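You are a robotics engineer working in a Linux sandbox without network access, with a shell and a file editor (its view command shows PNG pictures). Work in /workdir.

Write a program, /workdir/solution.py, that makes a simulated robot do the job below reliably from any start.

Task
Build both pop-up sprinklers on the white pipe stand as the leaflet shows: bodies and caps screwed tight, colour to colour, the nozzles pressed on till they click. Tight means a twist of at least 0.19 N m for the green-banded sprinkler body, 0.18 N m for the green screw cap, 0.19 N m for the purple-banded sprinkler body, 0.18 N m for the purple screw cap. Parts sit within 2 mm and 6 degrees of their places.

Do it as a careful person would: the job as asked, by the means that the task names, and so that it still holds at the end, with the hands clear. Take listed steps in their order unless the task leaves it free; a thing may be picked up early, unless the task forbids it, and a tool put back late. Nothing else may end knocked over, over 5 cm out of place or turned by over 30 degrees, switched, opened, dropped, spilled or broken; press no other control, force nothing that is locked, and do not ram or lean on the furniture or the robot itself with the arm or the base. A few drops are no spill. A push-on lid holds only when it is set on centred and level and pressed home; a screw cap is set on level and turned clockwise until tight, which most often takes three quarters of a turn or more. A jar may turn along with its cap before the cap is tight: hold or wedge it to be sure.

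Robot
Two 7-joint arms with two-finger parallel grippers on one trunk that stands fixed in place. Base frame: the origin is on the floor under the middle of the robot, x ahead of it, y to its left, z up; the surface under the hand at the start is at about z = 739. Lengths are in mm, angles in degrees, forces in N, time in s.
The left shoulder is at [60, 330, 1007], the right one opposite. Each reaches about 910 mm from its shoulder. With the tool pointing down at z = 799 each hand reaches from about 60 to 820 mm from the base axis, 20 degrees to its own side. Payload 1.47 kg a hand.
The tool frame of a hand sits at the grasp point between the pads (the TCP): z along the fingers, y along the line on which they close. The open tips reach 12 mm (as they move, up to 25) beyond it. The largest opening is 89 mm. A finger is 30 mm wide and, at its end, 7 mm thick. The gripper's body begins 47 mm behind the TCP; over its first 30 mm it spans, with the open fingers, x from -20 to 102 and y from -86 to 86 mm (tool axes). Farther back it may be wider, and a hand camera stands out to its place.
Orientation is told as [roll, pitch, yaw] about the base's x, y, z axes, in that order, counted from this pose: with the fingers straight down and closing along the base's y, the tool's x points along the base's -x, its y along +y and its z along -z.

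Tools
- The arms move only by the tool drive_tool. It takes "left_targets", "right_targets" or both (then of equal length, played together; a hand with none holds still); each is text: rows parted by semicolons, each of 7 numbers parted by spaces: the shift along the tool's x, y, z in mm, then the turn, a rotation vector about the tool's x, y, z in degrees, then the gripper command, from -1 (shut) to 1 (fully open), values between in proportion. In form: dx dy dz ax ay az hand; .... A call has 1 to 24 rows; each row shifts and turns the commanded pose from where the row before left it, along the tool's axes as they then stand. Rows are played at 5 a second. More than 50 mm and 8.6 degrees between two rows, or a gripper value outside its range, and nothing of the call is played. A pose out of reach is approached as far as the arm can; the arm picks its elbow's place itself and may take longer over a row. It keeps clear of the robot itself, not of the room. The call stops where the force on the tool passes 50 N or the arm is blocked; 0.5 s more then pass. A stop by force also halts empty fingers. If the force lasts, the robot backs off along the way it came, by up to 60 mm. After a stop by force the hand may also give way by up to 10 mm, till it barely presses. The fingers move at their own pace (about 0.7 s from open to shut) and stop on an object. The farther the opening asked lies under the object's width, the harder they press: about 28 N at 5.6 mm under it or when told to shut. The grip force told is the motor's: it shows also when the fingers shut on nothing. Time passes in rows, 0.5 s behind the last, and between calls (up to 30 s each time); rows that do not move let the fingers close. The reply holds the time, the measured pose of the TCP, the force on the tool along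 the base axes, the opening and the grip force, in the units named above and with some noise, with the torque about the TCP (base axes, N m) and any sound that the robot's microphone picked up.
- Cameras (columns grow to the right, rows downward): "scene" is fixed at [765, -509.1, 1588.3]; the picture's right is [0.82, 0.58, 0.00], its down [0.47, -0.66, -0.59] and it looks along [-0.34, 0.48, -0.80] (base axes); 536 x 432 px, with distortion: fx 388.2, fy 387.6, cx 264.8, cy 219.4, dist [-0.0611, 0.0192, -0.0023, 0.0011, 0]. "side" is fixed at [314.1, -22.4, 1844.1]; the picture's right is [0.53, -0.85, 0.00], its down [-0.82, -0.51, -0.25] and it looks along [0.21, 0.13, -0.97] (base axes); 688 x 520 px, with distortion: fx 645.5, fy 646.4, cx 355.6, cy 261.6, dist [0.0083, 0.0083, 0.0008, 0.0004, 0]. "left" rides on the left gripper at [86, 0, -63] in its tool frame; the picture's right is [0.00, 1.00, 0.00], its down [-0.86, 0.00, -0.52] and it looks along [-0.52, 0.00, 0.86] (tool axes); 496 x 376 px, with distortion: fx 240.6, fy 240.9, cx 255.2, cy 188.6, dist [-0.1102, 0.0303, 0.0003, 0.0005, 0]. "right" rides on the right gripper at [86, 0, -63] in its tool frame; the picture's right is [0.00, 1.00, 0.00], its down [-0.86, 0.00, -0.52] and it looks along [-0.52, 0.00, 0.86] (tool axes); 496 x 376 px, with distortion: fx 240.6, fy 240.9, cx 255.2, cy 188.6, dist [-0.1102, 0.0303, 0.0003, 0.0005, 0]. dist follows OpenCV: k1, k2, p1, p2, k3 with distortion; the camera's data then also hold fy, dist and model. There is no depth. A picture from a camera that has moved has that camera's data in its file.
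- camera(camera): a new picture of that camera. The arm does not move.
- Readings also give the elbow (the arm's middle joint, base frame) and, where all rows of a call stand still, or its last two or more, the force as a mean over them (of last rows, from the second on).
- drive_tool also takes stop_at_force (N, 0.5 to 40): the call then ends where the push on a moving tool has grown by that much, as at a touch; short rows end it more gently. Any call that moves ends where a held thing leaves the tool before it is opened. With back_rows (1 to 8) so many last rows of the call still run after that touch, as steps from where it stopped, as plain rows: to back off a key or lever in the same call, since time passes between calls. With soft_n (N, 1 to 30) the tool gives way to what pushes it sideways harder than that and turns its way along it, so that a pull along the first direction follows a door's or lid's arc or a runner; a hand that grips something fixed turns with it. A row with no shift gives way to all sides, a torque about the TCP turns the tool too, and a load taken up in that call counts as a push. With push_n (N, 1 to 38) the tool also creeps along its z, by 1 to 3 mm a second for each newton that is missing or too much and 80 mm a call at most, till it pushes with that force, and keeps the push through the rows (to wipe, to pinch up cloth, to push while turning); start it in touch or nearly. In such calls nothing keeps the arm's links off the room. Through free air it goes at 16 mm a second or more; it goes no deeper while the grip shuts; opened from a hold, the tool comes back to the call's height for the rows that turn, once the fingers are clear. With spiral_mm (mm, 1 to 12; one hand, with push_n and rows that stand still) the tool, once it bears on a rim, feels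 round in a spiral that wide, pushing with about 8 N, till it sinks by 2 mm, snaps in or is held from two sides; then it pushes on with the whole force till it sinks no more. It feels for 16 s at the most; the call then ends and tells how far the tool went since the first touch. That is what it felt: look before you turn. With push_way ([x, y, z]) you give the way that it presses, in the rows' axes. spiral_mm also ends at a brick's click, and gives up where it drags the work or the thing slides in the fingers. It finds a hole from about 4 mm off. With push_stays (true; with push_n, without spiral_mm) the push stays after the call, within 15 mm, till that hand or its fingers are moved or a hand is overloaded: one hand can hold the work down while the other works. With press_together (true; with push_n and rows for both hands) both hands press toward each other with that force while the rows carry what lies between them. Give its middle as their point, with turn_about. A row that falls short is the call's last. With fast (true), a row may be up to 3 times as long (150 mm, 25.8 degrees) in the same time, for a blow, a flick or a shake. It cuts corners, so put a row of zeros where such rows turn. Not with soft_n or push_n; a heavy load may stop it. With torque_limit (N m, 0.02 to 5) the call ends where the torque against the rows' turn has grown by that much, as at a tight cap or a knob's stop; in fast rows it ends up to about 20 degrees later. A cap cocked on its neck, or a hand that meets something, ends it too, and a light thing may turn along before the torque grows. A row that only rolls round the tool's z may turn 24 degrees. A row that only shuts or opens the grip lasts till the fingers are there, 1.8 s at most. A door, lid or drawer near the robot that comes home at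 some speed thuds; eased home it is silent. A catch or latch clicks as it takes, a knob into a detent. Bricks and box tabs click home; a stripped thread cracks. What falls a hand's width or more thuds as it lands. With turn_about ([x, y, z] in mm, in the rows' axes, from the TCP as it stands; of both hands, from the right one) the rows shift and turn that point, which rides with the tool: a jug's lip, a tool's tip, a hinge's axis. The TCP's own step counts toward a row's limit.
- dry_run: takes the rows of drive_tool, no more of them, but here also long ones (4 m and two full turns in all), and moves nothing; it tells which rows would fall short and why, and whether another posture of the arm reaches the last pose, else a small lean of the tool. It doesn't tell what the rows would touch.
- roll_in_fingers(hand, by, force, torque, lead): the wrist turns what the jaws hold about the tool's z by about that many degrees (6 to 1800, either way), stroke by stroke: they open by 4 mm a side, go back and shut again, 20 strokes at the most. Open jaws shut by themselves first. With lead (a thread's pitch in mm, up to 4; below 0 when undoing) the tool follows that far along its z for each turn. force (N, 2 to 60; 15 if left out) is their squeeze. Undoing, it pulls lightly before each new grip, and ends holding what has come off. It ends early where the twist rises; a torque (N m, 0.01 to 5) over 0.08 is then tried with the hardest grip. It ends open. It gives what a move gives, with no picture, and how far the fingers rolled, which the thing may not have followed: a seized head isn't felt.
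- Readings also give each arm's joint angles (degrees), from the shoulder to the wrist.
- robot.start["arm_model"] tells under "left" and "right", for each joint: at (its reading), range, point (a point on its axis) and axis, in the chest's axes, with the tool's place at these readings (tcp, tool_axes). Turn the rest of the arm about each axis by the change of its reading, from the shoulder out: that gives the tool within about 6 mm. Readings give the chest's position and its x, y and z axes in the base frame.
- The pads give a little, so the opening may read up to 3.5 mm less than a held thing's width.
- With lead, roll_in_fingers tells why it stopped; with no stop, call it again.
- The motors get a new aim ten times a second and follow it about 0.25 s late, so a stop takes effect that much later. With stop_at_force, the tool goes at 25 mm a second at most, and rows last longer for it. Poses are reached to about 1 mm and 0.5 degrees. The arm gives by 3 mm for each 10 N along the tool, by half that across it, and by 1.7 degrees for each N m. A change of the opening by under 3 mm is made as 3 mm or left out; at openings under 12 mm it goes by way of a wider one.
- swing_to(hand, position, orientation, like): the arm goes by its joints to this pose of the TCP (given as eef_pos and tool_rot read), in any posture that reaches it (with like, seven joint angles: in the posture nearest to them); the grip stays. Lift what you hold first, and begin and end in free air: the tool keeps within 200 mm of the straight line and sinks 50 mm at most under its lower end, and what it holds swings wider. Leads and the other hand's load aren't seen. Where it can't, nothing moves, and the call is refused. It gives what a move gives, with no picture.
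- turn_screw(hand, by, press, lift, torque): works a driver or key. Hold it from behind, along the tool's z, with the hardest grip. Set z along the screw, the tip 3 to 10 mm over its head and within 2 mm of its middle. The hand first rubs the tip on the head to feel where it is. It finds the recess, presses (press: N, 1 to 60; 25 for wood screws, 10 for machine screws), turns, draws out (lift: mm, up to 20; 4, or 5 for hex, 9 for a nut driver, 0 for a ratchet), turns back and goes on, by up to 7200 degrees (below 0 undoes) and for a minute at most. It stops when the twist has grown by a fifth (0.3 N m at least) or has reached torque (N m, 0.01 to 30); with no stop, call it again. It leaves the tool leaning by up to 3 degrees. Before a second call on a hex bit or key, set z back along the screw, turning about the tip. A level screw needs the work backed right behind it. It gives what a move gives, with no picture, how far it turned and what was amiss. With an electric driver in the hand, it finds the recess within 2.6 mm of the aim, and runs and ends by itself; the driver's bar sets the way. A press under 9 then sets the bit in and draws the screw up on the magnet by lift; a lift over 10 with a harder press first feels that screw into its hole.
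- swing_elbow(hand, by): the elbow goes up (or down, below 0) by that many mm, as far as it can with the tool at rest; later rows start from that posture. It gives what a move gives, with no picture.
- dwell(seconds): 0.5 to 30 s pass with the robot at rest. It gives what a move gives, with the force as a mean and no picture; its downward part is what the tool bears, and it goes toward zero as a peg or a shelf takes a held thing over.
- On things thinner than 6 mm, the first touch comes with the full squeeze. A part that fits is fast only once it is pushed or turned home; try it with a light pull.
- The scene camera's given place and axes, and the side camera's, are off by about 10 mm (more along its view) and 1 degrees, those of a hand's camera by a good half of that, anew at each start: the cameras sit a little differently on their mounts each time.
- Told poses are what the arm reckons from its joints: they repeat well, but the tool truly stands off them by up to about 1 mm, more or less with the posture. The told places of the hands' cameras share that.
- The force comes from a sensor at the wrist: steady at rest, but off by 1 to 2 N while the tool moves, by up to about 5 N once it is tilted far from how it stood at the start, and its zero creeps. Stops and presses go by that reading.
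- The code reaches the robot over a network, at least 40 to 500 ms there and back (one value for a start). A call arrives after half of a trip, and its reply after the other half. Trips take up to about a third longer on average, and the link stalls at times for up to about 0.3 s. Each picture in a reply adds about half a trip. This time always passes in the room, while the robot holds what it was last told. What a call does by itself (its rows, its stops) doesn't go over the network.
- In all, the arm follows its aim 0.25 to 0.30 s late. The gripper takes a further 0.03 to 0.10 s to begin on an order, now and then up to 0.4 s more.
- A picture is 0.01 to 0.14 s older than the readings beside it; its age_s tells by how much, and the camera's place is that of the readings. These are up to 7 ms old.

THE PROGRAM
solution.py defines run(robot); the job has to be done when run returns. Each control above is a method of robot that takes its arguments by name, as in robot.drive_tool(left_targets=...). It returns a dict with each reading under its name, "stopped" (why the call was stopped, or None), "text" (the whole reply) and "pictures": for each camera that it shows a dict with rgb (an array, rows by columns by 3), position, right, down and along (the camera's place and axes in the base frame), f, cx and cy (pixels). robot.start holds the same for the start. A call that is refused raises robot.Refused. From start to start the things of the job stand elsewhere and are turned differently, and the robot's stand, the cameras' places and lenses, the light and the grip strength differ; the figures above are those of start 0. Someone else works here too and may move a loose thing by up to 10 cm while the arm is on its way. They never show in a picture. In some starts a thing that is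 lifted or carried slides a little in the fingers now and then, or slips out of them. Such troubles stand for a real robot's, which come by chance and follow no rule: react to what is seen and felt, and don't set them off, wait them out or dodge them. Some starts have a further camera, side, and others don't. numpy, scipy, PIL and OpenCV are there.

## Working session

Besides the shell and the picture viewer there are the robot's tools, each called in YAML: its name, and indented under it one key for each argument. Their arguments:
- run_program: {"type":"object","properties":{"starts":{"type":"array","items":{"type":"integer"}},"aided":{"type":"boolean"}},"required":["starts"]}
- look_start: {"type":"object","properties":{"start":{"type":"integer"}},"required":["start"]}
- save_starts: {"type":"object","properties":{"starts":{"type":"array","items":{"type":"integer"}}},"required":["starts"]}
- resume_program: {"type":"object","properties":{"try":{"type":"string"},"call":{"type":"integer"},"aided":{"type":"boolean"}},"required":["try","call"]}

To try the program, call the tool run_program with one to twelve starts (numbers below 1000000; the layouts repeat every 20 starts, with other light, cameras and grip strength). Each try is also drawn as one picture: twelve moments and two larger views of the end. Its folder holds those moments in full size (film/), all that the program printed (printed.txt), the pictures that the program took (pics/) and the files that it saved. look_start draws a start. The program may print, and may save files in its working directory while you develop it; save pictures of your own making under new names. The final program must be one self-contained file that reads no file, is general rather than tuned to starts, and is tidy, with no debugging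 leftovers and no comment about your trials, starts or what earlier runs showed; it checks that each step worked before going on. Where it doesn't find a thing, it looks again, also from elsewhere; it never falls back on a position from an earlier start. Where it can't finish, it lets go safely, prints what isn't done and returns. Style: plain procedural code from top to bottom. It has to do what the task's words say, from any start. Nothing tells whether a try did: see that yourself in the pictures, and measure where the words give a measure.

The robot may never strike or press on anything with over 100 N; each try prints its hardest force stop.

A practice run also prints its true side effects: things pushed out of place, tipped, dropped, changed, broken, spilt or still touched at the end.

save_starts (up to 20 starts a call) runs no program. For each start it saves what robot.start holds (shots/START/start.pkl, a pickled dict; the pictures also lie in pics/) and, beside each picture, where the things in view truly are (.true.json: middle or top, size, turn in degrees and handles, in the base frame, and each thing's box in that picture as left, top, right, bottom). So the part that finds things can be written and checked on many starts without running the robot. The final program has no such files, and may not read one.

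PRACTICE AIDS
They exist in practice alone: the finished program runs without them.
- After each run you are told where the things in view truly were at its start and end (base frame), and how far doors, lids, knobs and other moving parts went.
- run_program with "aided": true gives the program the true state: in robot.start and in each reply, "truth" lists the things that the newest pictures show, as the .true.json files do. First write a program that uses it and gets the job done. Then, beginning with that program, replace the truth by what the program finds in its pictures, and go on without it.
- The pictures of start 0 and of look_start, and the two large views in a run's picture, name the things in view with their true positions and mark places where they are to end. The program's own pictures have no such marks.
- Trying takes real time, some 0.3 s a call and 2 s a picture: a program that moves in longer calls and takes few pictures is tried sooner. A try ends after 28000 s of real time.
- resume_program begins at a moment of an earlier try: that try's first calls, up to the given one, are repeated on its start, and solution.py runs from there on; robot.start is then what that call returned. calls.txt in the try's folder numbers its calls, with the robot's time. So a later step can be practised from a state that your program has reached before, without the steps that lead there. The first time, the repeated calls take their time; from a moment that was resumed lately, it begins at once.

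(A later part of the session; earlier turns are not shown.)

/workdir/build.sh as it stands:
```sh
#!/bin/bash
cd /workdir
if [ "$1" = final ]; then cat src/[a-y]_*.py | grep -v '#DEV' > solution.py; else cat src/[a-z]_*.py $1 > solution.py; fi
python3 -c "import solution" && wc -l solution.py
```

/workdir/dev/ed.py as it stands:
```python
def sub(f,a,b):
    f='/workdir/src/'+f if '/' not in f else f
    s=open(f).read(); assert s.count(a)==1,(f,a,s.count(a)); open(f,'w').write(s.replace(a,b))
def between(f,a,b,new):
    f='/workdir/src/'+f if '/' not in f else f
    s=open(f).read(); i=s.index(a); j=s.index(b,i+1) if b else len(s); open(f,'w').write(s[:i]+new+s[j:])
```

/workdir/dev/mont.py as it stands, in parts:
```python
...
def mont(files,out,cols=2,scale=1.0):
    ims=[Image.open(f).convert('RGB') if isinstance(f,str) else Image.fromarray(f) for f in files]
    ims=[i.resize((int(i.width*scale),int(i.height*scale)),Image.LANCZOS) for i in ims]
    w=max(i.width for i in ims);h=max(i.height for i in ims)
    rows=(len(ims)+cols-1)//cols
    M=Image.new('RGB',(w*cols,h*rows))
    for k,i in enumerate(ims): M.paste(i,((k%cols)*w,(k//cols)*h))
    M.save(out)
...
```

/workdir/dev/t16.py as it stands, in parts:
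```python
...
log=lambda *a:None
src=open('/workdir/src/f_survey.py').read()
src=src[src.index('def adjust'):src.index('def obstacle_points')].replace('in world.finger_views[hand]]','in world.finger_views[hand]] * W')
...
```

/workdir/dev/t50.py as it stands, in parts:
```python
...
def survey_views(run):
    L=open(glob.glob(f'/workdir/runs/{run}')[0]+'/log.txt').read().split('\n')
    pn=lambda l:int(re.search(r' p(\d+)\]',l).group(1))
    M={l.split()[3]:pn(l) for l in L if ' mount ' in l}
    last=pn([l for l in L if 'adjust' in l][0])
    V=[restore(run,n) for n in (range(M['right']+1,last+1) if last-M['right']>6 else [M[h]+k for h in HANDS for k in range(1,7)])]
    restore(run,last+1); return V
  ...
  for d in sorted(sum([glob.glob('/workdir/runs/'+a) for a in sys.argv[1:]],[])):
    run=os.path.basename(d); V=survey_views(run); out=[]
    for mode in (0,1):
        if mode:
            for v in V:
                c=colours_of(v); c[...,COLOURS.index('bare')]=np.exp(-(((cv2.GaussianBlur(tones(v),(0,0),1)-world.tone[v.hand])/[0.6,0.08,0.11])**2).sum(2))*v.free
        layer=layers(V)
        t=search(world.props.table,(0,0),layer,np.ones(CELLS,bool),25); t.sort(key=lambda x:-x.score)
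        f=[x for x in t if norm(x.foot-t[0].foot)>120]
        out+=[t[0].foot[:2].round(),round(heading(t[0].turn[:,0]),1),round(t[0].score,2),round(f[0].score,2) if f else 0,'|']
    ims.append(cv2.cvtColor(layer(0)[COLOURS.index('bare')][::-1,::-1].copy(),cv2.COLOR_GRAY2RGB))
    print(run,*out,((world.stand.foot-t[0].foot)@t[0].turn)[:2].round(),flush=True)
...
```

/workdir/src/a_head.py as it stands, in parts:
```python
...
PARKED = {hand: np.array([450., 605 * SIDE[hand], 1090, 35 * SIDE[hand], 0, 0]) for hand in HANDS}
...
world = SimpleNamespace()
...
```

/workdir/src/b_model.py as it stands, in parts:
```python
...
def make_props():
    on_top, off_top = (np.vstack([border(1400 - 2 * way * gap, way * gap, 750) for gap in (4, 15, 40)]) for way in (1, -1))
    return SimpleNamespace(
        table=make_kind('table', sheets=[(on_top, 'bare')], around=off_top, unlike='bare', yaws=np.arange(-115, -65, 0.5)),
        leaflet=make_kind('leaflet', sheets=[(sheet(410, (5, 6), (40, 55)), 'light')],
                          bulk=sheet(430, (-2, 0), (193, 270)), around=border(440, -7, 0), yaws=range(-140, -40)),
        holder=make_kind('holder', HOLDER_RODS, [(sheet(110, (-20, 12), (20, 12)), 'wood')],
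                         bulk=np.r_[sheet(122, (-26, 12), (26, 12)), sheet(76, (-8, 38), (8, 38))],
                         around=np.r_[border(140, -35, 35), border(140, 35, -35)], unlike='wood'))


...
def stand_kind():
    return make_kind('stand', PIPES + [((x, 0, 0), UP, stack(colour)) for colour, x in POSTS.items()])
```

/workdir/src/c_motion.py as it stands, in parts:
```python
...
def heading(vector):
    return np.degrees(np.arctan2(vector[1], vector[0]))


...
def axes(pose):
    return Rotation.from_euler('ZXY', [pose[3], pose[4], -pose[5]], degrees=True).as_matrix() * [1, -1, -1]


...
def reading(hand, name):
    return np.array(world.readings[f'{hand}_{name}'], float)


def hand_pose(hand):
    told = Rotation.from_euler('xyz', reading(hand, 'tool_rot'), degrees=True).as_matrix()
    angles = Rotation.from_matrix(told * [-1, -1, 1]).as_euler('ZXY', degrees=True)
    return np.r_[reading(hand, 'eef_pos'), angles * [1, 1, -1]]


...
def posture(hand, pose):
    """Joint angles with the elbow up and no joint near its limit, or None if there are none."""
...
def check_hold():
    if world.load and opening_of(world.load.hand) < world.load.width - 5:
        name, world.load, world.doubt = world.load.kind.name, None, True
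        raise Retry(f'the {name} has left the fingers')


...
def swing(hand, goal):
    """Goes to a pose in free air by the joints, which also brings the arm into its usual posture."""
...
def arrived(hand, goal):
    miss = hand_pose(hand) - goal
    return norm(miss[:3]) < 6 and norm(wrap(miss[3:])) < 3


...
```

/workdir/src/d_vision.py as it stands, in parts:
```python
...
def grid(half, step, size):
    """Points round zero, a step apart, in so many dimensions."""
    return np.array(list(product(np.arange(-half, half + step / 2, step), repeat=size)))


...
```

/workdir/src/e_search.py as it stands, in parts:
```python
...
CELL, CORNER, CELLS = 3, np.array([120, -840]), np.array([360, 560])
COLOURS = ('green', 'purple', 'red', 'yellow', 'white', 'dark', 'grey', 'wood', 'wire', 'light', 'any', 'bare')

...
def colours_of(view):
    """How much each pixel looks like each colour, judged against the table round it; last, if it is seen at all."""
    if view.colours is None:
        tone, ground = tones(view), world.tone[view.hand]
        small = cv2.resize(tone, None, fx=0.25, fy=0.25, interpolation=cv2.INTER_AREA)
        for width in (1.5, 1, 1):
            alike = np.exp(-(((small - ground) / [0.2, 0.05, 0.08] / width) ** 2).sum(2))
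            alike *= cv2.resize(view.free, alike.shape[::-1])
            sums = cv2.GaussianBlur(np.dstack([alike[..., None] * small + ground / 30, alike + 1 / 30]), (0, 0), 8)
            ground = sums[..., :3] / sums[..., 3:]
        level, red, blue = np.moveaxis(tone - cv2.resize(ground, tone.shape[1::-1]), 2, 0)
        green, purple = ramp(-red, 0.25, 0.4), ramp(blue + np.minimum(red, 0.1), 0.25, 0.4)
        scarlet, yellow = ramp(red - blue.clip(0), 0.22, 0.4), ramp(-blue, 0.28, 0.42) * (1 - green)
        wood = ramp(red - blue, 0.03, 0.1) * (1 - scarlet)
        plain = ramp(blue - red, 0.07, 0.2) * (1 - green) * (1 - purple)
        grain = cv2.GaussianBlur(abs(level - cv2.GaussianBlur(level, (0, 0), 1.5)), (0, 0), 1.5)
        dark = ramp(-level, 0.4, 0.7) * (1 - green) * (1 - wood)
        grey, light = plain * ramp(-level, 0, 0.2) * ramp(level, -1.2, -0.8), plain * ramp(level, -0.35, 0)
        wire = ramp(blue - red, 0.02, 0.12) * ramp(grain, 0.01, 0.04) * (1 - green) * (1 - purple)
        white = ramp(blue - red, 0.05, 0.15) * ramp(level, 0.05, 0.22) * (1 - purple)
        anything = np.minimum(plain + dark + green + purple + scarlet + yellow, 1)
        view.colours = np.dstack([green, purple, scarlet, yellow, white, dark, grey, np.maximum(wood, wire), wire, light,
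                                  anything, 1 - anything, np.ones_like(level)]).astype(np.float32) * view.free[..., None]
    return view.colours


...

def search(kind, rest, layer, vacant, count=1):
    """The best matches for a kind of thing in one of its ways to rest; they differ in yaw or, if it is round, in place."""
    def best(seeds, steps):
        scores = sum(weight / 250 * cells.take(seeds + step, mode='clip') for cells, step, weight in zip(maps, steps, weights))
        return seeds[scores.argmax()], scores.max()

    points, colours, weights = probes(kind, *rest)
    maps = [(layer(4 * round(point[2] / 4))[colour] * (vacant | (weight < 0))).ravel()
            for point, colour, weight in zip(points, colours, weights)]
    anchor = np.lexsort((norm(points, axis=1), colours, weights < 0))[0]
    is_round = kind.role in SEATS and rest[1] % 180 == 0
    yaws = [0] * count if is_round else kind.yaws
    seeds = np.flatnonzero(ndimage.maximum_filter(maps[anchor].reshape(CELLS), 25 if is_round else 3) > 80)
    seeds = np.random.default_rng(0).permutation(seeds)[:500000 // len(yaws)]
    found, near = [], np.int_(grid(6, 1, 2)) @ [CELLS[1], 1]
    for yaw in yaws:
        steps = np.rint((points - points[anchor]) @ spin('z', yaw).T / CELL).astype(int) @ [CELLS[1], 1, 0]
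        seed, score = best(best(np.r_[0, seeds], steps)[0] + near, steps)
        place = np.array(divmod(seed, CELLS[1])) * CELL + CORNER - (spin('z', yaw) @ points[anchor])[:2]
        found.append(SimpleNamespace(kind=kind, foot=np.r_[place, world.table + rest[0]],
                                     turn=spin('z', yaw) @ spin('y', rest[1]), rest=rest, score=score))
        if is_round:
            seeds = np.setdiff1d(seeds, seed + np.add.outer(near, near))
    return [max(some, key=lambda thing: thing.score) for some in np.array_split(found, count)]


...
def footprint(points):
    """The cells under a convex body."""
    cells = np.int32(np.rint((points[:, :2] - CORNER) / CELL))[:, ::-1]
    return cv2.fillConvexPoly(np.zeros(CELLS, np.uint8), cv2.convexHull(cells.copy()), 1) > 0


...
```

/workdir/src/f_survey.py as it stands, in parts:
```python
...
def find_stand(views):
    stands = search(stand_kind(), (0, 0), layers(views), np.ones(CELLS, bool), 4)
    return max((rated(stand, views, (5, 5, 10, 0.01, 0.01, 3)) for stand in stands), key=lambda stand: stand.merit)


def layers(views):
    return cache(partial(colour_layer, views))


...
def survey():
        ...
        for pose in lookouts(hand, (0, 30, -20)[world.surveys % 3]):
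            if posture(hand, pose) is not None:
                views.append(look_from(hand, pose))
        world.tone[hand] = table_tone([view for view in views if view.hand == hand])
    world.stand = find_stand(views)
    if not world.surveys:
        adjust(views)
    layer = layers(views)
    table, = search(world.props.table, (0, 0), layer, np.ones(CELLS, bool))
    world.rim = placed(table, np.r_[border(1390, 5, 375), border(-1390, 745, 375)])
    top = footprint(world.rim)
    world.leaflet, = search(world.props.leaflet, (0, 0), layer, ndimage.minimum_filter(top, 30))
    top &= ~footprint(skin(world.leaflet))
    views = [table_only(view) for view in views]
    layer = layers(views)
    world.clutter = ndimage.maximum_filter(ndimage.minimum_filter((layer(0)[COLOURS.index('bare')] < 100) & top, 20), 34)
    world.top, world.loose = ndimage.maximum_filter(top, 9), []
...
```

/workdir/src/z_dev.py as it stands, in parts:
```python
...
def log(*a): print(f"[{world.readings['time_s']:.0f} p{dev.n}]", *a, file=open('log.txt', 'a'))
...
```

View /workdir/v/a.png

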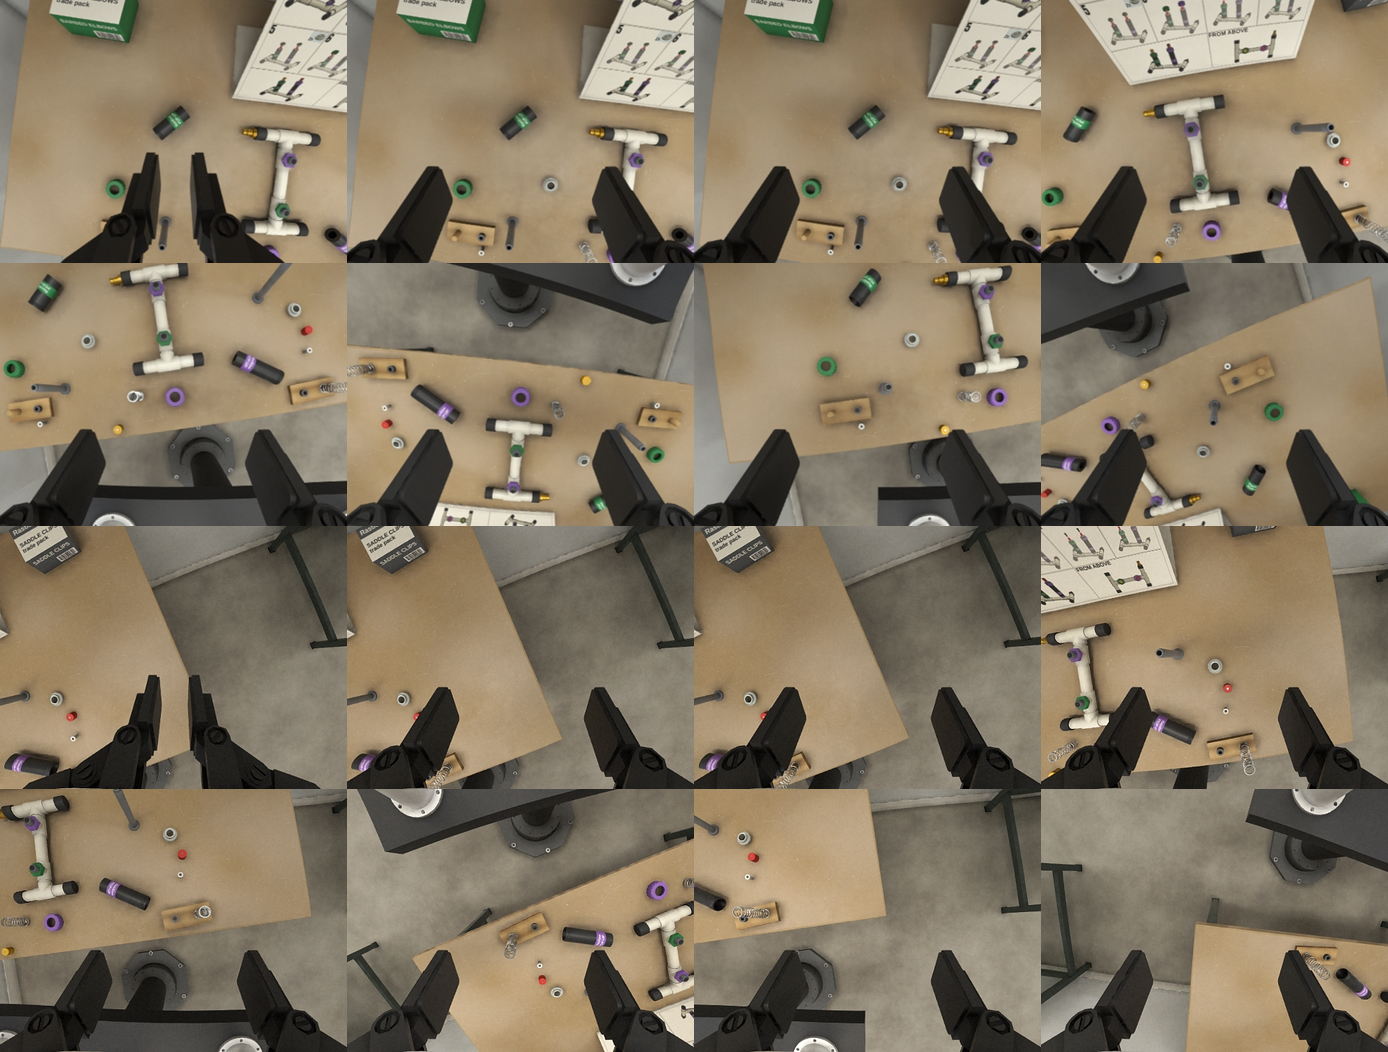

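```bash
cd /workdir && python3 - <<'E'
exec(open('dev/ed.py').read())
sub('e_search.py',"'light', 'any', 'bare')","'light', 'any', 'bare', 'top')")
sub('e_search.py',"""        small = cv2.resize(tone,""","""        top = np.exp(-(((cv2.GaussianBlur(tone, (0, 0), 1) - ground) / [0.6, 0.08, 0.11]) ** 2).sum(2))
        small = cv2.resize(tone,""")
sub('e_search.py',"""        view.colours = np.dstack([green, purple, scarlet, yellow, white, dark, grey, np.maximum(wood, wire), wire, light,
                                  anything, 1 - anything, np.ones_like(level)]).astype(np.float32) * view.free[..., None]
""","""        shares = [green, purple, scarlet, yellow, white, dark, grey, np.maximum(wood, wire), wire, light,
                  anything, 1 - anything, top, np.ones_like(level)]
        view.colours = np.dstack(shares).astype(np.float32) * view.free[..., None]
""")
sub('e_search.py',"def search(kind, rest, layer, vacant, count=1):","def search(kind, rest, layer, vacant=True, count=1, region=True):")
sub('e_search.py',"""    seeds = np.flatnonzero(ndimage.maximum_filter(maps[anchor].reshape(CELLS), 25 if is_round else 3) > 80)
""","""    seeds = np.flatnonzero(region & (ndimage.maximum_filter(maps[anchor].reshape(CELLS), 25 if is_round else 3) > 80))
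""")
sub('b_model.py',"sheets=[(on_top, 'bare')], around=off_top, unlike='bare'","sheets=[(on_top, 'top')], around=off_top, unlike='top'")
sub('f_survey.py',"search(stand_kind(), (0, 0), layers(views), np.ones(CELLS, bool), 4)","search(stand_kind(), (0, 0), layers(views), count=4)")
sub('f_survey.py',"search(world.props.table, (0, 0), layer, np.ones(CELLS, bool))","search(world.props.table, (0, 0), layer, region=footprint(grid(1, 2, 2) * [world.stand.foot[0], 400]))")
s=open('dev/t50.py').read(); i=s.index("    run=os.path.basename(d)")
open('dev/t50.py','w').write(s[:i]+'''    run=os.path.basename(d)
    try: V=survey_views(run)
    except Exception: continue
    layer=layers(V)
    t=search(world.props.table,(0,0),layer,count=25,region=footprint(grid(1, 2, 2) * [world.stand.foot[0], 400])); t.sort(key=lambda x:-x.score)
    f=[x for x in t if norm(x.foot-t[0].foot)>120]
    ims.append(cv2.cvtColor(layer(0)[COLOURS.index('top')][::-1,::-1].copy(),cv2.COLOR_GRAY2RGB))
    print(run,t[0].foot[:2].round(),round(heading(t[0].turn[:,0]),1),round(t[0].score,2),round(f[0].score,2) if f else 0,((world.stand.foot-t[0].foot)@t[0].turn)[:2].round(),flush=True)
  mont(ims,'v/a.png',6,.4)
''')
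E
OMP_NUM_THREADS=1 timeout 570 python3 dev/t50.py '019*' '020*' '021*' '026*'
```

```text
019_start21 [326.  77.] -84.0 0.67 0.22 [-15. 185.]
019_start22 [347. 173.] -82.0 0.4 0.21 [ 10. 275.]
019_start23 [364.  54.] -99.5 0.69 0.24 [ 23. 220.]
019_start24 [338. 166.] -102.0 0.6 0.2 [ -2. 219.]
019_start25 [360. -43.] -93.5 0.65 0.22 [-27. 253.]
019_start26 [266.  43.] -80.0 0.65 0.22 [-126.  232.]
019_start32 [335.  55.] -80.5 0.66 0.23 [ 23. 243.]
019_start33 [281. -11.] -79.5 0.62 0.22 [ 14. 238.]
019_start36 [213. -56.] -92.0 0.68 0.24 [ 12. 240.]
020_start61 [326.  77.] -83.5 0.66 0.22 [-14. 184.]
020_start77 [362. -20.] -103.5 0.63 0.26 [ 27. 279.]
021_start69 [320. 163.] -78.0 0.41 0.13 [-10. 226.]
021_start70 [341. 107.] -83.5 0.56 0.21 [ -1. 221.]
021_start71 [302. 118.] -78.0 0.46 0.17 [-72. 145.]
021_start74 [354. 150.] -86.0 0.47 0.2 [-73. 210.]
021_start78 [359.  10.] -104.0 0.65 0.23 [-101.  286.]
021_start79 [340. 156.] -99.0 0.62 0.18 [ 13. 166.]
026_start80 [311.  50.] -84.5 0.68 0.21 [-14. 195.]
026_start81 [326.  80.] -84.0 0.66 0.22 [-12. 184.]
026_start82 [344. 173.] -82.0 0.37 0.19 [ 11. 278.]
026_start83 [364.  54.] -99.5 0.64 0.21 [ 22. 220.]
026_start91 [302. 118.] -78.0 0.48 0.14 [-72. 146.]
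026_start95 [374. 136.] -102.5 0.6 0.19 [-53. 207.]
```

```bash
cd /workdir && cat > dev/h_swing.py <<'E'


def run(robot):
    vars(world).update(robot=robot, readings=dict(robot.start), load=None)
    print(hand_pose('right'), reading('right','joint angles'), hand_pose('left'))
    here=hand_pose('right')
    for goal in (PARKED['right'], here*[1,1,1,1,0,0]):
        angles = Rotation.from_matrix(axes(goal) * [-1, 1, -1]).as_euler('xyz', degrees=True)
        for like in (dict(like=posture('right',goal).tolist()),{}):
            try:
                world.readings.update(robot.swing_to(hand='right', position=goal[:3].tolist(), orientation=angles.tolist(), **like))
                print('ok',like,hand_pose('right'), reading('right','joint angles'))
            except robot.Refused as e: print('refused',goal,like,e)
E
./build.sh dev/h_swing.py; sed -n '612,690p' runs/026_start95/calls.txt | grep -v drive_tool
```

```text
1779 solution.py
673 1059.3 s swing_to
674 1061.2 s swing_to
676 1063.6 s dwell
677 1063.7 s camera
```

resume_program:
  try: "026_start95"
  call: 612
  aided: true

```text
start 95: the program ran to its end; ended at 1001 s after 4 calls; force stops 0; side effects: pu tall stem is still touched; picture: runs/027_start95/film.png
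truly, at the start (base frame, mm): white pipe stand middle [602.0, 141.0, 775.0], turned -99.0 degrees; short riser stem middle [780.0, 238.0, 798.0], turned -109.0 degrees; short riser spring middle [502.0, 526.0, 778.0], turned -48.0 degrees; wiper seal middle [623.0, 328.0, 756.0], turned -122.0 degrees; nozzle filter middle [556.0, 484.0, 760.0], turned -125.0 degrees; tall riser stem middle [408.0, -375.0, 816.0], turned -176.0 degrees; tall riser spring middle [346.0, -215.0, 808.0], turned -104.0 degrees; wiper seal middle [531.0, -147.0, 756.0], turned 39.0 degrees; nozzle filter middle [456.0, -147.0, 760.0], turned 37.0 degrees; green-banded sprinkler body middle [755.0, 319.0, 767.0], turned -161.0 degrees; green screw cap middle [750.0, 493.0, 758.0], turned 104.0 degrees; yellow spray nozzle middle [720.0, 417.0, 757.0], turned 27.0 degrees; purple-banded sprinkler body middle [522.0, -322.0, 767.0], turned 51.0 degrees; purple screw cap middle [747.0, -243.0, 758.0], turned -128.0 degrees; red spray nozzle middle [665.0, -128.0, 757.0], turned 97.0 degrees; wooden parts holder middle [353.0, -186.0, 768.0], turned -104.0 degrees
truly, at the end (base frame, mm): white pipe stand middle [601.0, 138.0, 775.0], turned -100.0 degrees; short riser stem middle [596.0, 199.0, 856.0], turned -120.0 degrees; short riser spring middle [502.0, 526.0, 778.0], turned -48.0 degrees; wiper seal middle [623.0, 328.0, 756.0], turned -122.0 degrees; nozzle filter middle [556.0, 484.0, 760.0], turned -125.0 degrees; tall riser stem middle [557.0, 38.0, 1013.0], turned -139.0 degrees; tall riser spring middle [346.0, -215.0, 808.0], turned -104.0 degrees; wiper seal middle [531.0, -147.0, 756.0], turned 39.0 degrees; nozzle filter middle [456.0, -147.0, 760.0], turned 37.0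 degrees; green-banded sprinkler body middle [597.0, 199.0, 833.0], turned -121.0 degrees; green screw cap middle [750.0, 493.0, 758.0], turned 104.0 degrees; yellow spray nozzle middle [720.0, 417.0, 757.0], turned 27.0 degrees; purple-banded sprinkler body middle [575.0, 81.0, 851.0], turned -52.0 degrees; purple screw cap middle [747.0, -243.0, 758.0], turned -128.0 degrees; red spray nozzle middle [665.0, -128.0, 757.0], turned 97.0 degrees; wooden parts holder middle [548.0, 416.0, 768.0], turned -97.0 degrees
[ 563.8          43.         1085.8          36.51409014    0.09900236    8.10001217] [175.4 -51.6 -92.3  62.4 -57.6  97.7  24.7] [ 450.5         605.2        1090.1          34.7994764    -0.29999954    0.10000137]
refused [ 450. -605. 1090.  -35.    0.    0.] {'like': [-35.18874313200417, -0.10411230643254336, -0.0, 96.85627541508377, 0.0, 83.24783689134847, -0.18874313200393544]} it found no way there; nothing moved
ok {} [ 449.7 -604.8 1089.9  -34.8    0.    -0. ] [ 76.5 -53.4 -68.2  92.7 -50.8 105.6  36.9]
ok {'like': [36.51525405982536, 38.90252696296713, 0.0, 42.025167447643724, 0.0, 99.07230558938915, 0.0011639226086401777]} [ 563.6   43.7 1085.2   36.5    0.2    0. ] [36.6 38.8 -0.2 42.3  0.3 98.9  0. ]
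ok {} [ 563.7   43.2 1085.5   36.5    0.1   -0. ] [36.6 38.8 -0.3 42.3  0.3 98.9  0. ]
```

```bash
cd /workdir && python3 - <<'E'
exec(open('dev/ed.py').read())
between('c_motion.py',"def swing(","def arrived(",'''def swing(hand, goal):
    """Goes to a pose in free air by the joints, and into the arm's usual posture, if need be by way of another."""
    angles = Rotation.from_matrix(axes(goal) * [-1, 1, -1]).as_euler('xyz', degrees=True)
    joints = posture(hand, goal)
    if joints is None:
        return False
    usual = {'like': joints.tolist()}
    for wish in (usual, {}, usual):
        with suppress(world.robot.Refused):
            world.readings.update(world.robot.swing_to(hand=hand, position=goal[:3].tolist(), orientation=angles.tolist(), **wish))
            if wish:
                break
        log('SWING AGAIN', reading(hand, 'joint angles'))  #DEV
    check_hold()
    return arrived(hand, goal)


''')
E
grep -h -A1 "HIGH CARRY\|UNWIND" runs/026_start{80,81,82,83,91}/log.txt | grep "HIGH\|UNW" | cut -c1-120; grep -n -B12 -A30 RETRY runs/026_start81/log.txt | grep -v survey | cut -c1-170
```

```text
[2190 p120] UNWIND [ 152.8  -29.7 -120.9  126.6  -37.7   43.9   21.2]
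[1277 p90] UNWIND [-140.2  -40.   133.4   68.9   28.2   82.  -164.3]
[1080 p72] UNWIND [ 157.5  -70.6  -73.7  109.5  -66.4   98.1 -111.5]
[1481 p95] UNWIND [ 153.6   27.5 -149.5  136.8   14.8   67.9 -163.2]
[2340 p137] UNWIND [ 144.2   30.5 -141.8  136.6   19.9   69.4 -116. ]
253-[2528 p141]   FITTED yellow nozzle [-0.9 -0.6 -1.6] [-0.1  0.  18.3] True
254-[2550 p142]   TRUTH yellow spray nozzle [546.0, 68.0, 893.0] -114.0 0 [885.0, 902.0]
255-[2557 p143]   near (0.98, 'stand')
256-[2557 p143]   stand [-0.3  0.2 -0. ] 1.4
257-[2557 p143]   CHECK [-0.41 -0.34 -0.08] 0.83 1.78
258-[2557 p143] PLAN red nozzle [740. -83. 734.] 130 ('right', (8.0, 15.885693819179323, 1), False)
259-[2587 p145]   near (1.0, 'holder')
260-[2587 p145]    close red nozzle [739. -84. 743.] 0 score 0.83 0.9 1.88 err 0.6 
261-[2596 p146]   low [ 0.27  0.12 -0.01] z 0.42 0.85 0.79 0.98
262-[2604 p146]   gripped 20.7 20.5 [-0.03 -0.49  0.51  0.   -0.1   0.  ] [0. 0. 0. 0. 0. 0.] [ 0.1 -0.1 -0. ]
263-[2605 p147]   load [ 1.4 -1.   0.1 -0. ] [0.83] [0.8] -0.1 20.7
264-[2613 p147]   >> stopped in row 24 (right hand): the held thing left the tool; the commanded pose is now the measured one [] {} 0.0
265:[2613 p147] RETRY the red nozzle has left the fingers
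266-[2627 p148]   TRUTH red spray nozzle [540.0, -91.0, 745.0] -73.0 90 [733.0, 757.0]
270-[2731 p159] table 734.3 stand [503.8 110.7 733.8] 0.18 0.8
271-[2731 p159] PLAN red nozzle [532. -92. 745.] 365 ('right', (-35.0, 11.930062781332841, 1), False)
272-[2760 p161]   near (0.89, 'red nozzle')
273-[2760 p161]    close red nozzle [540. -91. 744.] 90 score 0.78 0.93 1.89 err 0.5 
274-[2771 p162]   low [ 0.01 -0.02  0.42] z 0.17 0.87 0.75 1.0
275-[2782 p162]   gripped 20.7 20.5 [-0.15 -0.2  -0.5   0.19 -0.25 -0.2 ] [0. 0. 0. 0. 0. 0.] [-0.  -0.3 -0.4]
276-[2783 p163]   load [ 1.8 -2.1  0.   1.2] [0.78] [0.69] 1.3 20.7
277-[2793 p164]   load [-5.2  5.5  0.2 -5. ] [0.76] [0.5] -4.4 20.7
278-[2793 p164]   SLID -5.7
279-[2799 p164]   set down [0.1 0.2 1.4] [-1.5 -1.2  5. ]
280-[2804 p164] PLAN red nozzle [ 471. -111.  734.] 1 ('right', (0.0, 30.0, 1), True)
281-[2815 p165]   TRUTH red spray nozzle [473.0, -113.0, 743.0] 20.0 0 [734.0, 751.0]
282-[2822 p166]   near (0.98, 'stand')
283-[2822 p166]   stand [-0.2 -1.4 -0.2] 1.31
284-[2841 p168]   near (0.75, 'red nozzle')
285-[2841 p168]    close red nozzle [ 473. -113.  743.] 0 score 0.98 0.88 1.85 err 0.3 
286-[2848 p169]   low [ 0.23 -0.02 -0.23] z 0.16 0.85 0.86 1.0
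287-[2855 p169]   gripped 20.7 20.5 [-0.11  0.19  0.07  0.1  -0.1  -0.  ] [0. 0. 0. 0. 0. 0.] [-0.3 -0.4 -0.4]
288-[2856 p170]   load [ 0.2 -0.5 -0.  -0.1] [0.79] [0.79] 0.4 20.7
289-[2877 p171]   load [-0.2 -1.4 -0.1 -0. ] [0.79] [0.78] 1.6 20.7
290-[2877 p171]   aim [ 0.31  0.75 -0.  ] 0.69 [-1.14  0.13  0.  ] 0.82
291-[2904 p171]   FITTED red nozzle [-0.5  0.8  1.4] [-1.2 -0.8 23.1] False
292-[2926 p171]   >> stopped in row 8 (right hand): the force on the tool changed by as much as was asked; the commanded pose now lies on the row's line, as far along as 
293-[2941 p171]   >>  ['heard: snap'] {} 0.0
294-[2941 p171]   tamp [-1.1 -0.3 25.3] -0.4 True
295-[2951 p172]   TRUTH red spray nozzle [459.0, 152.0, 928.0] 46.0 1 [919.0, 937.0]
```

```bash
cd /workdir && python3 - <<'E'
exec(open('dev/ed.py').read())
sub('f_survey.py',"""    table, = search(world.props.table, (0, 0), layer, region=footprint(grid(1, 2, 2) * [world.stand.foot[0], 400]))
""","""    before_robot = footprint(np.array(list(product((0, world.stand.foot[0]), (-400, 400)))))
    table, = search(world.props.table, (0, 0), layer, region=before_robot)
""")
E
./build.sh
```

```text
1772 solution.py
```

run_program:
  starts: [84,85,86,87,88,89,90]
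  aided: true

```text
start 84: the program ran to its end; ended at 2638 s after 1692 calls; force stops 0; side effects: none; picture: runs/028_start84/film.png
truly, at the start (base frame, mm): white pipe stand middle [568.0, 118.0, 776.0], turned -102.0 degrees; short riser stem middle [636.0, 335.0, 799.0], turned -1.0 degrees; short riser spring middle [443.0, 406.0, 780.0], turned 34.0 degrees; wiper seal middle [766.0, 201.0, 757.0], turned 121.0 degrees; nozzle filter middle [434.0, 187.0, 761.0], turned 21.0 degrees; tall riser stem middle [530.0, -119.0, 817.0], turned -118.0 degrees; tall riser spring middle [350.0, -234.0, 809.0], turned -76.0 degrees; wiper seal middle [550.0, -196.0, 757.0], turned -46.0 degrees; nozzle filter middle [638.0, -211.0, 761.0], turned -34.0 degrees; green-banded sprinkler body middle [734.0, 98.0, 768.0], turned -147.0 degrees; green screw cap middle [748.0, 311.0, 759.0], turned 175.0 degrees; yellow spray nozzle middle [447.0, 251.0, 758.0], turned 128.0 degrees; purple-banded sprinkler body middle [367.0, -45.0, 768.0], turned -54.0 degrees; purple screw cap middle [566.0, -314.0, 759.0], turned 161.0 degrees; red spray nozzle middle [583.0, -69.0, 758.0], turned -157.0 degrees; wooden parts holder middle [342.0, -205.0, 769.0], turned -76.0 degrees
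truly, at the end (base frame, mm): white pipe stand middle [567.0, 118.0, 776.0], turned -102.0 degrees; short riser stem middle [565.0, 180.0, 857.0], turned -20.0 degrees; wiper seal middle [565.0, 180.0, 879.0], turned 74.0 degrees; nozzle filter middle [565.0, 180.0, 898.0], turned 31.0 degrees; tall riser stem middle [539.0, 62.0, 875.0], turned -101.0 degrees; wiper seal middle [539.0, 63.0, 914.0], turned -34.0 degrees; nozzle filter middle [539.0, 62.0, 933.0], turned -15.0 degrees; green-banded sprinkler body middle [565.0, 179.0, 834.0], turned -176.0 degrees; green screw cap middle [565.0, 179.0, 876.0], turned -58.0 degrees; yellow spray nozzle middle [565.0, 180.0, 909.0], turned 118.0 degrees; purple-banded sprinkler body middle [540.0, 62.0, 852.0], turned -142.0 degrees; purple screw cap middle [540.0, 62.0, 911.0], turned -21.0 degrees; red spray nozzle middle [539.0, 62.0, 944.0], turned -148.0 degrees; wooden parts holder middle [511.0, 499.0, 769.0], turned -102.0 degrees
Trying again: the green body is not under the hand.
Trying again: the green body is not where it was.
Both sprinklers are built.

start 85: the program ran to its end; ended at 2694 s after 1815 calls; force stops 0; side effects: none; picture: runs/028_start85/film.png
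truly, at the start (base frame, mm): white pipe stand middle [598.0, -31.0, 774.0], turned 88.0 degrees; short riser stem middle [738.0, 0.0, 797.0], turned 92.0 degrees; short riser spring middle [747.0, 172.0, 777.0], turned 40.0 degrees; wiper seal middle [421.0, 65.0, 755.0], turned -128.0 degrees; nozzle filter middle [535.0, 152.0, 753.0], turned 53.0 degrees; tall riser stem middle [545.0, -252.0, 815.0], turned 12.0 degrees; tall riser spring middle [481.0, -454.0, 807.0], turned -93.0 degrees; wiper seal middle [697.0, -353.0, 755.0], turned 60.0 degrees; nozzle filter middle [488.0, -347.0, 759.0], turned 107.0 degrees; green-banded sprinkler body middle [616.0, 290.0, 766.0], turned -115.0 degrees; green screw cap middle [679.0, 197.0, 757.0], turned 175.0 degrees; yellow spray nozzle middle [662.0, 140.0, 756.0], turned 149.0 degrees; purple-banded sprinkler body middle [753.0, -187.0, 766.0], turned 69.0 degrees; purple screw cap middle [431.0, -105.0, 757.0], turned -55.0 degrees; red spray nozzle middle [631.0, -265.0, 756.0], turned 130.0 degrees; wooden parts holder middle [508.0, 230.0, 767.0], turned -105.0 degrees
truly, at the end (base frame, mm): white pipe stand middle [590.0, -29.0, 774.0], turned 89.0 degrees; short riser stem middle [603.0, -89.0, 855.0], turned 71.0 degrees; short riser spring middle [602.0, -89.0, 839.0], turned -4.0 degrees; wiper seal middle [606.0, 30.0, 912.0], turned -124.0 degrees; nozzle filter middle [605.0, 31.0, 931.0], turned 42.0 degrees; tall riser stem middle [605.0, 30.0, 873.0], turned 24.0 degrees; tall riser spring middle [606.0, 31.0, 857.0], turned -44.0 degrees; wiper seal middle [603.0, -89.0, 877.0], turned 89.0 degrees; nozzle filter middle [604.0, -89.0, 896.0], turned -62.0 degrees; green-banded sprinkler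 body middle [603.0, -89.0, 832.0], turned 34.0 degrees; green screw cap middle [603.0, -89.0, 874.0], turned 172.0 degrees; yellow spray nozzle middle [603.0, -89.0, 907.0], turned -175.0 degrees; purple-banded sprinkler body middle [606.0, 31.0, 850.0], turned -102.0 degrees; purple screw cap middle [606.0, 31.0, 909.0], turned 82.0 degrees; red spray nozzle middle [605.0, 30.0, 942.0], turned 154.0 degrees; wooden parts holder middle [482.0, -424.0, 767.0], turned -93.0 degrees
Trying again: the seal is not under the hand.
Trying again: the seal is not where it was.
Both sprinklers are built.

start 86: the program ran to its end; ended at 2755 s after 1777 calls; force stops 0; side effects: none; picture: runs/028_start86/film.png
truly, at the start (base frame, mm): white pipe stand middle [475.0, 192.0, 765.0], turned -178.0 degrees; short riser stem middle [264.0, 313.0, 788.0], turned -148.0 degrees; short riser spring middle [292.0, 135.0, 768.0], turned 39.0 degrees; wiper seal middle [365.0, 486.0, 745.0], turned -60.0 degrees; nozzle filter middle [381.0, 450.0, 749.0], turned -62.0 degrees; tall riser stem middle [432.0, -265.0, 805.0], turned -76.0 degrees; tall riser spring middle [549.0, -314.0, 798.0], turned -117.0 degrees; wiper seal middle [384.0, -393.0, 745.0], turned 74.0 degrees; nozzle filter middle [348.0, -288.0, 749.0], turned -107.0 degrees; green-banded sprinkler body middle [438.0, 470.0, 757.0], turned -25.0 degrees; green screw cap middle [445.0, 368.0, 747.0], turned 103.0 degrees; yellow spray nozzle middle [241.0, 433.0, 747.0], turned 69.0 degrees; purple-banded sprinkler body middle [477.0, -190.0, 757.0], turned 176.0 degrees; purple screw cap middle [441.0, -60.0, 747.0], turned -42.0 degrees; red spray nozzle middle [355.0, -23.0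, 747.0], turned -132.0 degrees; wooden parts holder middle [304.0, 418.0, 757.0], turned -80.0 degrees
truly, at the end (base frame, mm): white pipe stand middle [470.0, 192.0, 765.0], turned -178.0 degrees; short riser stem middle [529.0, 210.0, 846.0], turned 155.0 degrees; short riser spring middle [528.0, 209.0, 830.0], turned 52.0 degrees; wiper seal middle [410.0, 204.0, 902.0], turned 173.0 degrees; nozzle filter middle [410.0, 204.0, 921.0], turned -105.0 degrees; tall riser stem middle [410.0, 204.0, 863.0], turned -41.0 degrees; tall riser spring middle [409.0, 205.0, 848.0], turned -65.0 degrees; wiper seal middle [529.0, 209.0, 867.0], turned 174.0 degrees; nozzle filter middle [529.0, 211.0, 886.0], turned -36.0 degrees; green-banded sprinkler body middle [529.0, 209.0, 823.0], turned -155.0 degrees; green screw cap middle [529.0, 209.0, 864.0], turned -138.0 degrees; yellow spray nozzle middle [528.0, 210.0, 897.0], turned 59.0 degrees; purple-banded sprinkler body middle [409.0, 205.0, 840.0], turned 22.0 degrees; purple screw cap middle [409.0, 205.0, 899.0], turned 116.0 degrees; red spray nozzle middle [410.0, 204.0, 932.0], turned -95.0 degrees; wooden parts holder middle [304.0, 418.0, 757.0], turned -80.0 degrees
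Trying again: the seal has left the fingers.
Both sprinklers are built.

start 87: the program ran to its end; ended at 2431 s after 1551 calls; force stops 1, the hardest at 50 N; side effects: none; picture: runs/028_start87/film.png
truly, at the start (base frame, mm): white pipe stand middle [560.0, 5.0, 774.0], turned -92.0 degrees; short riser stem middle [569.0, 240.0, 797.0], turned -13.0 degrees; short riser spring middle [616.0, 391.0, 777.0], turned 72.0 degrees; wiper seal middle [462.0, 191.0, 754.0], turned -12.0 degrees; nozzle filter middle [484.0, 476.0, 758.0], turned 168.0 degrees; tall riser stem middle [435.0, -389.0, 814.0], turned 38.0 degrees; tall riser spring middle [276.0, -345.0, 807.0], turned -93.0 degrees; wiper seal middle [363.0, -290.0, 754.0], turned -123.0 degrees; nozzle filter middle [368.0, -393.0, 758.0], turned -80.0 degrees; green-banded sprinkler body middle [479.0, 368.0, 766.0], turned 107.0 degrees; green screw cap middle [400.0, 79.0, 756.0], turned 75.0 degrees; yellow spray nozzle middle [464.0, 279.0, 756.0], turned -158.0 degrees; purple-banded sprinkler body middle [318.0, -215.0, 766.0], turned 170.0 degrees; purple screw cap middle [530.0, -290.0, 756.0], turned 6.0 degrees; red spray nozzle middle [355.0, -58.0, 756.0], turned 7.0 degrees; wooden parts holder middle [278.0, -315.0, 766.0], turned -93.0 degrees
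truly, at the end (base frame, mm): white pipe stand middle [560.0, 8.0, 774.0], turned -93.0 degrees; short riser stem middle [548.0, 70.0, 855.0], turned -40.0 degrees; short riser spring middle [548.0, 71.0, 839.0], turned 34.0 degrees; wiper seal middle [548.0, 69.0, 877.0], turned -27.0 degrees; nozzle filter middle [548.0, 70.0, 896.0], turned 117.0 degrees; tall riser stem middle [542.0, -51.0, 873.0], turned 65.0 degrees; tall riser spring middle [542.0, -52.0, 857.0], turned -75.0 degrees; wiper seal middle [543.0, -51.0, 912.0], turned -100.0 degrees; nozzle filter middle [543.0, -51.0, 931.0], turned -39.0 degrees; green-banded sprinkler body middle [548.0, 69.0, 832.0], turned -18.0 degrees; green screw cap middle [548.0, 69.0, 874.0], turned -161.0 degrees; yellow spray nozzle middle [548.0, 70.0, 906.0], turned -179.0 degrees; purple-banded sprinkler body middle [542.0, -51.0, 850.0], turned 89.0 degrees; purple screw cap middle [542.0, -51.0, 909.0], turned 166.0 degrees; red spray nozzle middle [542.0, -51.0, 941.0], turned 24.0 degrees; wooden parts holder middle [380.0, 386.0, 766.0], turned -94.0 degrees
Both sprinklers are built.

start 88: the program ran to its end; ended at 2672 s after 1602 calls; force stops 0; side effects: none; picture: runs/028_start88/film.png
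truly, at the start (base frame, mm): white pipe stand middle [458.0, 99.0, 757.0], turned -90.0 degrees; short riser stem middle [642.0, 138.0, 780.0], turned 82.0 degrees; short riser spring middle [400.0, 344.0, 761.0], turned -143.0 degrees; wiper seal middle [278.0, 324.0, 738.0], turned 5.0 degrees; nozzle filter middle [333.0, 196.0, 742.0], turned -118.0 degrees; tall riser stem middle [278.0, 104.0, 798.0], turned -175.0 degrees; tall riser spring middle [379.0, -273.0, 790.0], turned -95.0 degrees; wiper seal middle [509.0, -137.0, 738.0], turned -145.0 degrees; nozzle filter middle [282.0, -376.0, 742.0], turned -114.0 degrees; green-banded sprinkler body middle [478.0, 477.0, 749.0], turned 172.0 degrees; green screw cap middle [463.0, 395.0, 740.0], turned 130.0 degrees; yellow spray nozzle middle [277.0, 151.0, 739.0], turned -170.0 degrees; purple-banded sprinkler body middle [560.0, -325.0, 749.0], turned -83.0 degrees; purple screw cap middle [424.0, -87.0, 740.0], turned -111.0 degrees; red spray nozzle middle [324.0, 91.0, 739.0], turned -26.0 degrees; wooden parts holder middle [381.0, -243.0, 750.0], turned -95.0 degrees
truly, at the end (base frame, mm): white pipe stand middle [459.0, 92.0, 757.0], turned -94.0 degrees; short riser stem middle [448.0, 152.0, 838.0], turned 69.0 degrees; short riser spring middle [447.0, 152.0, 823.0], turned -172.0 degrees; wiper seal middle [448.0, 152.0, 860.0], turned -26.0 degrees; nozzle filter middle [449.0, 152.0, 879.0], turned -118.0 degrees; tall riser stem middle [441.0, 33.0, 856.0], turned 168.0 degrees; tall riser spring middle [440.0, 34.0, 840.0], turned -66.0 degrees; wiper seal middle [441.0, 33.0, 895.0], turned -119.0 degrees; nozzle filter middle [441.0, 34.0, 914.0], turned -58.0 degrees; green-banded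 sprinkler body middle [448.0, 152.0, 815.0], turned -24.0 degrees; green screw cap middle [448.0, 152.0, 857.0], turned -127.0 degrees; yellow spray nozzle middle [448.0, 152.0, 890.0], turned 175.0 degrees; purple-banded sprinkler body middle [440.0, 33.0, 833.0], turned -146.0 degrees; purple screw cap middle [440.0, 33.0, 892.0], turned 18.0 degrees; red spray nozzle middle [441.0, 33.0, 925.0], turned -45.0 degrees; wooden parts holder middle [323.0, 427.0, 750.0], turned -89.0 degrees
Both sprinklers are built.

start 89: the program ran to its end; ended at 2785 s after 1591 calls; force stops 1, the hardest at 50 N; side effects: none; picture: runs/028_start89/film.png
truly, at the start (base frame, mm): white pipe stand middle [553.0, 222.0, 761.0], turned -81.0 degrees; short riser stem middle [411.0, 402.0, 784.0], turned -17.0 degrees; short riser spring middle [282.0, 417.0, 765.0], turned 149.0 degrees; wiper seal middle [494.0, 420.0, 742.0], turned -147.0 degrees; nozzle filter middle [318.0, 258.0, 746.0], turned 71.0 degrees; tall riser stem middle [611.0, 30.0, 802.0], turned -178.0 degrees; tall riser spring middle [482.0, -223.0, 794.0], turned -70.0 degrees; wiper seal middle [655.0, -32.0, 742.0], turned -170.0 degrees; nozzle filter middle [640.0, -62.0, 746.0], turned -178.0 degrees; green-banded sprinkler body middle [513.0, 554.0, 753.0], turned 49.0 degrees; green screw cap middle [391.0, 255.0, 744.0], turned 33.0 degrees; yellow spray nozzle middle [420.0, 497.0, 743.0], turned 30.0 degrees; purple-banded sprinkler body middle [649.0, -150.0, 753.0], turned 79.0 degrees; purple screw cap middle [761.0, -18.0, 744.0], turned 112.0 degrees; red spray nozzle middle [704.0, 161.0, 743.0], turned 5.0 degrees; wooden parts holder middle [472.0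, -194.0, 754.0], turned -70.0 degrees
truly, at the end (base frame, mm): white pipe stand middle [553.0, 217.0, 761.0], turned -81.0 degrees; short riser stem middle [529.0, 274.0, 842.0], turned -39.0 degrees; short riser spring middle [530.0, 275.0, 827.0], turned 160.0 degrees; wiper seal middle [530.0, 274.0, 864.0], turned -180.0 degrees; nozzle filter middle [530.0, 273.0, 884.0], turned 79.0 degrees; tall riser stem middle [549.0, 156.0, 860.0], turned 173.0 degrees; tall riser spring middle [549.0, 157.0, 844.0], turned -38.0 degrees; wiper seal middle [548.0, 155.0, 899.0], turned -94.0 degrees; nozzle filter middle [549.0, 156.0, 918.0], turned -166.0 degrees; green-banded sprinkler body middle [529.0, 274.0, 819.0], turned -154.0 degrees; green screw cap middle [529.0, 274.0, 861.0], turned 173.0 degrees; yellow spray nozzle middle [529.0, 274.0, 895.0], turned 4.0 degrees; purple-banded sprinkler body middle [548.0, 156.0, 837.0], turned -156.0 degrees; purple screw cap middle [548.0, 156.0, 896.0], turned -87.0 degrees; red spray nozzle middle [548.0, 156.0, 929.0], turned 34.0 degrees; wooden parts holder middle [343.0, 537.0, 754.0], turned -78.0 degrees
Both sprinklers are built.

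start 90: the program ran to its end; ended at 2940 s after 1605 calls; force stops 0; side effects: none; picture: runs/028_start90/film.png
truly, at the start (base frame, mm): white pipe stand middle [576.0, 135.0, 769.0], turned -84.0 degrees; short riser stem middle [625.0, 370.0, 792.0], turned -155.0 degrees; short riser spring middle [680.0, 420.0, 772.0], turned -175.0 degrees; wiper seal middle [410.0, 186.0, 749.0], turned -172.0 degrees; nozzle filter middle [516.0, 557.0, 753.0], turned 52.0 degrees; tall riser stem middle [658.0, -186.0, 809.0], turned 138.0 degrees; tall riser spring middle [457.0, -311.0, 802.0], turned -112.0 degrees; wiper seal middle [713.0, -30.0, 749.0], turned 54.0 degrees; nozzle filter middle [754.0, -116.0, 753.0], turned -154.0 degrees; green-banded sprinkler body middle [489.0, 405.0, 761.0], turned -99.0 degrees; green screw cap middle [427.0, -2.0, 751.0], turned -72.0 degrees; yellow spray nozzle middle [451.0, 145.0, 751.0], turned -179.0 degrees; purple-banded sprinkler body middle [719.0, 122.0, 761.0], turned -101.0 degrees; purple screw cap middle [594.0, -259.0, 751.0], turned -114.0 degrees; red spray nozzle middle [427.0, 301.0, 751.0], turned 70.0 degrees; wooden parts holder middle [468.0, -283.0, 761.0], turned -112.0 degrees
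truly, at the end (base frame, mm): white pipe stand middle [574.0, 132.0, 769.0], turned -85.0 degrees; short riser stem middle [554.0, 191.0, 850.0], turned 175.0 degrees; short riser spring middle [554.0, 191.0, 834.0], turned 161.0 degrees; wiper seal middle [554.0, 190.0, 871.0], turned -169.0 degrees; nozzle filter middle [555.0, 191.0, 890.0], turned 18.0 degrees; tall riser stem middle [564.0, 71.0, 867.0], turned 159.0 degrees; tall riser spring middle [564.0, 72.0, 852.0], turned 47.0 degrees; wiper seal middle [564.0, 71.0, 906.0], turned 68.0 degrees; nozzle filter middle [564.0, 72.0, 927.0], turned -135.0 degrees; green-banded sprinkler body middle [554.0, 190.0, 827.0], turned 166.0 degrees; green screw cap middle [554.0, 190.0, 868.0], turned 85.0 degrees; yellow spray nozzle middle [554.0, 191.0, 902.0], turned 175.0 degrees; purple-banded sprinkler body middle [564.0, 71.0, 844.0], turned 166.0 degrees; purple screw cap middle [564.0, 71.0, 903.0], turned 43.0 degrees; red spray nozzle middle [564.0, 71.0, 937.0], turned 46.0 degrees; wooden parts holder middle [403.0, 478.0, 761.0], turned -84.0 degrees
Trying again: the right arm did not get aside.
Trying again: the right arm did not get aside.
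Both sprinklers are built.
```

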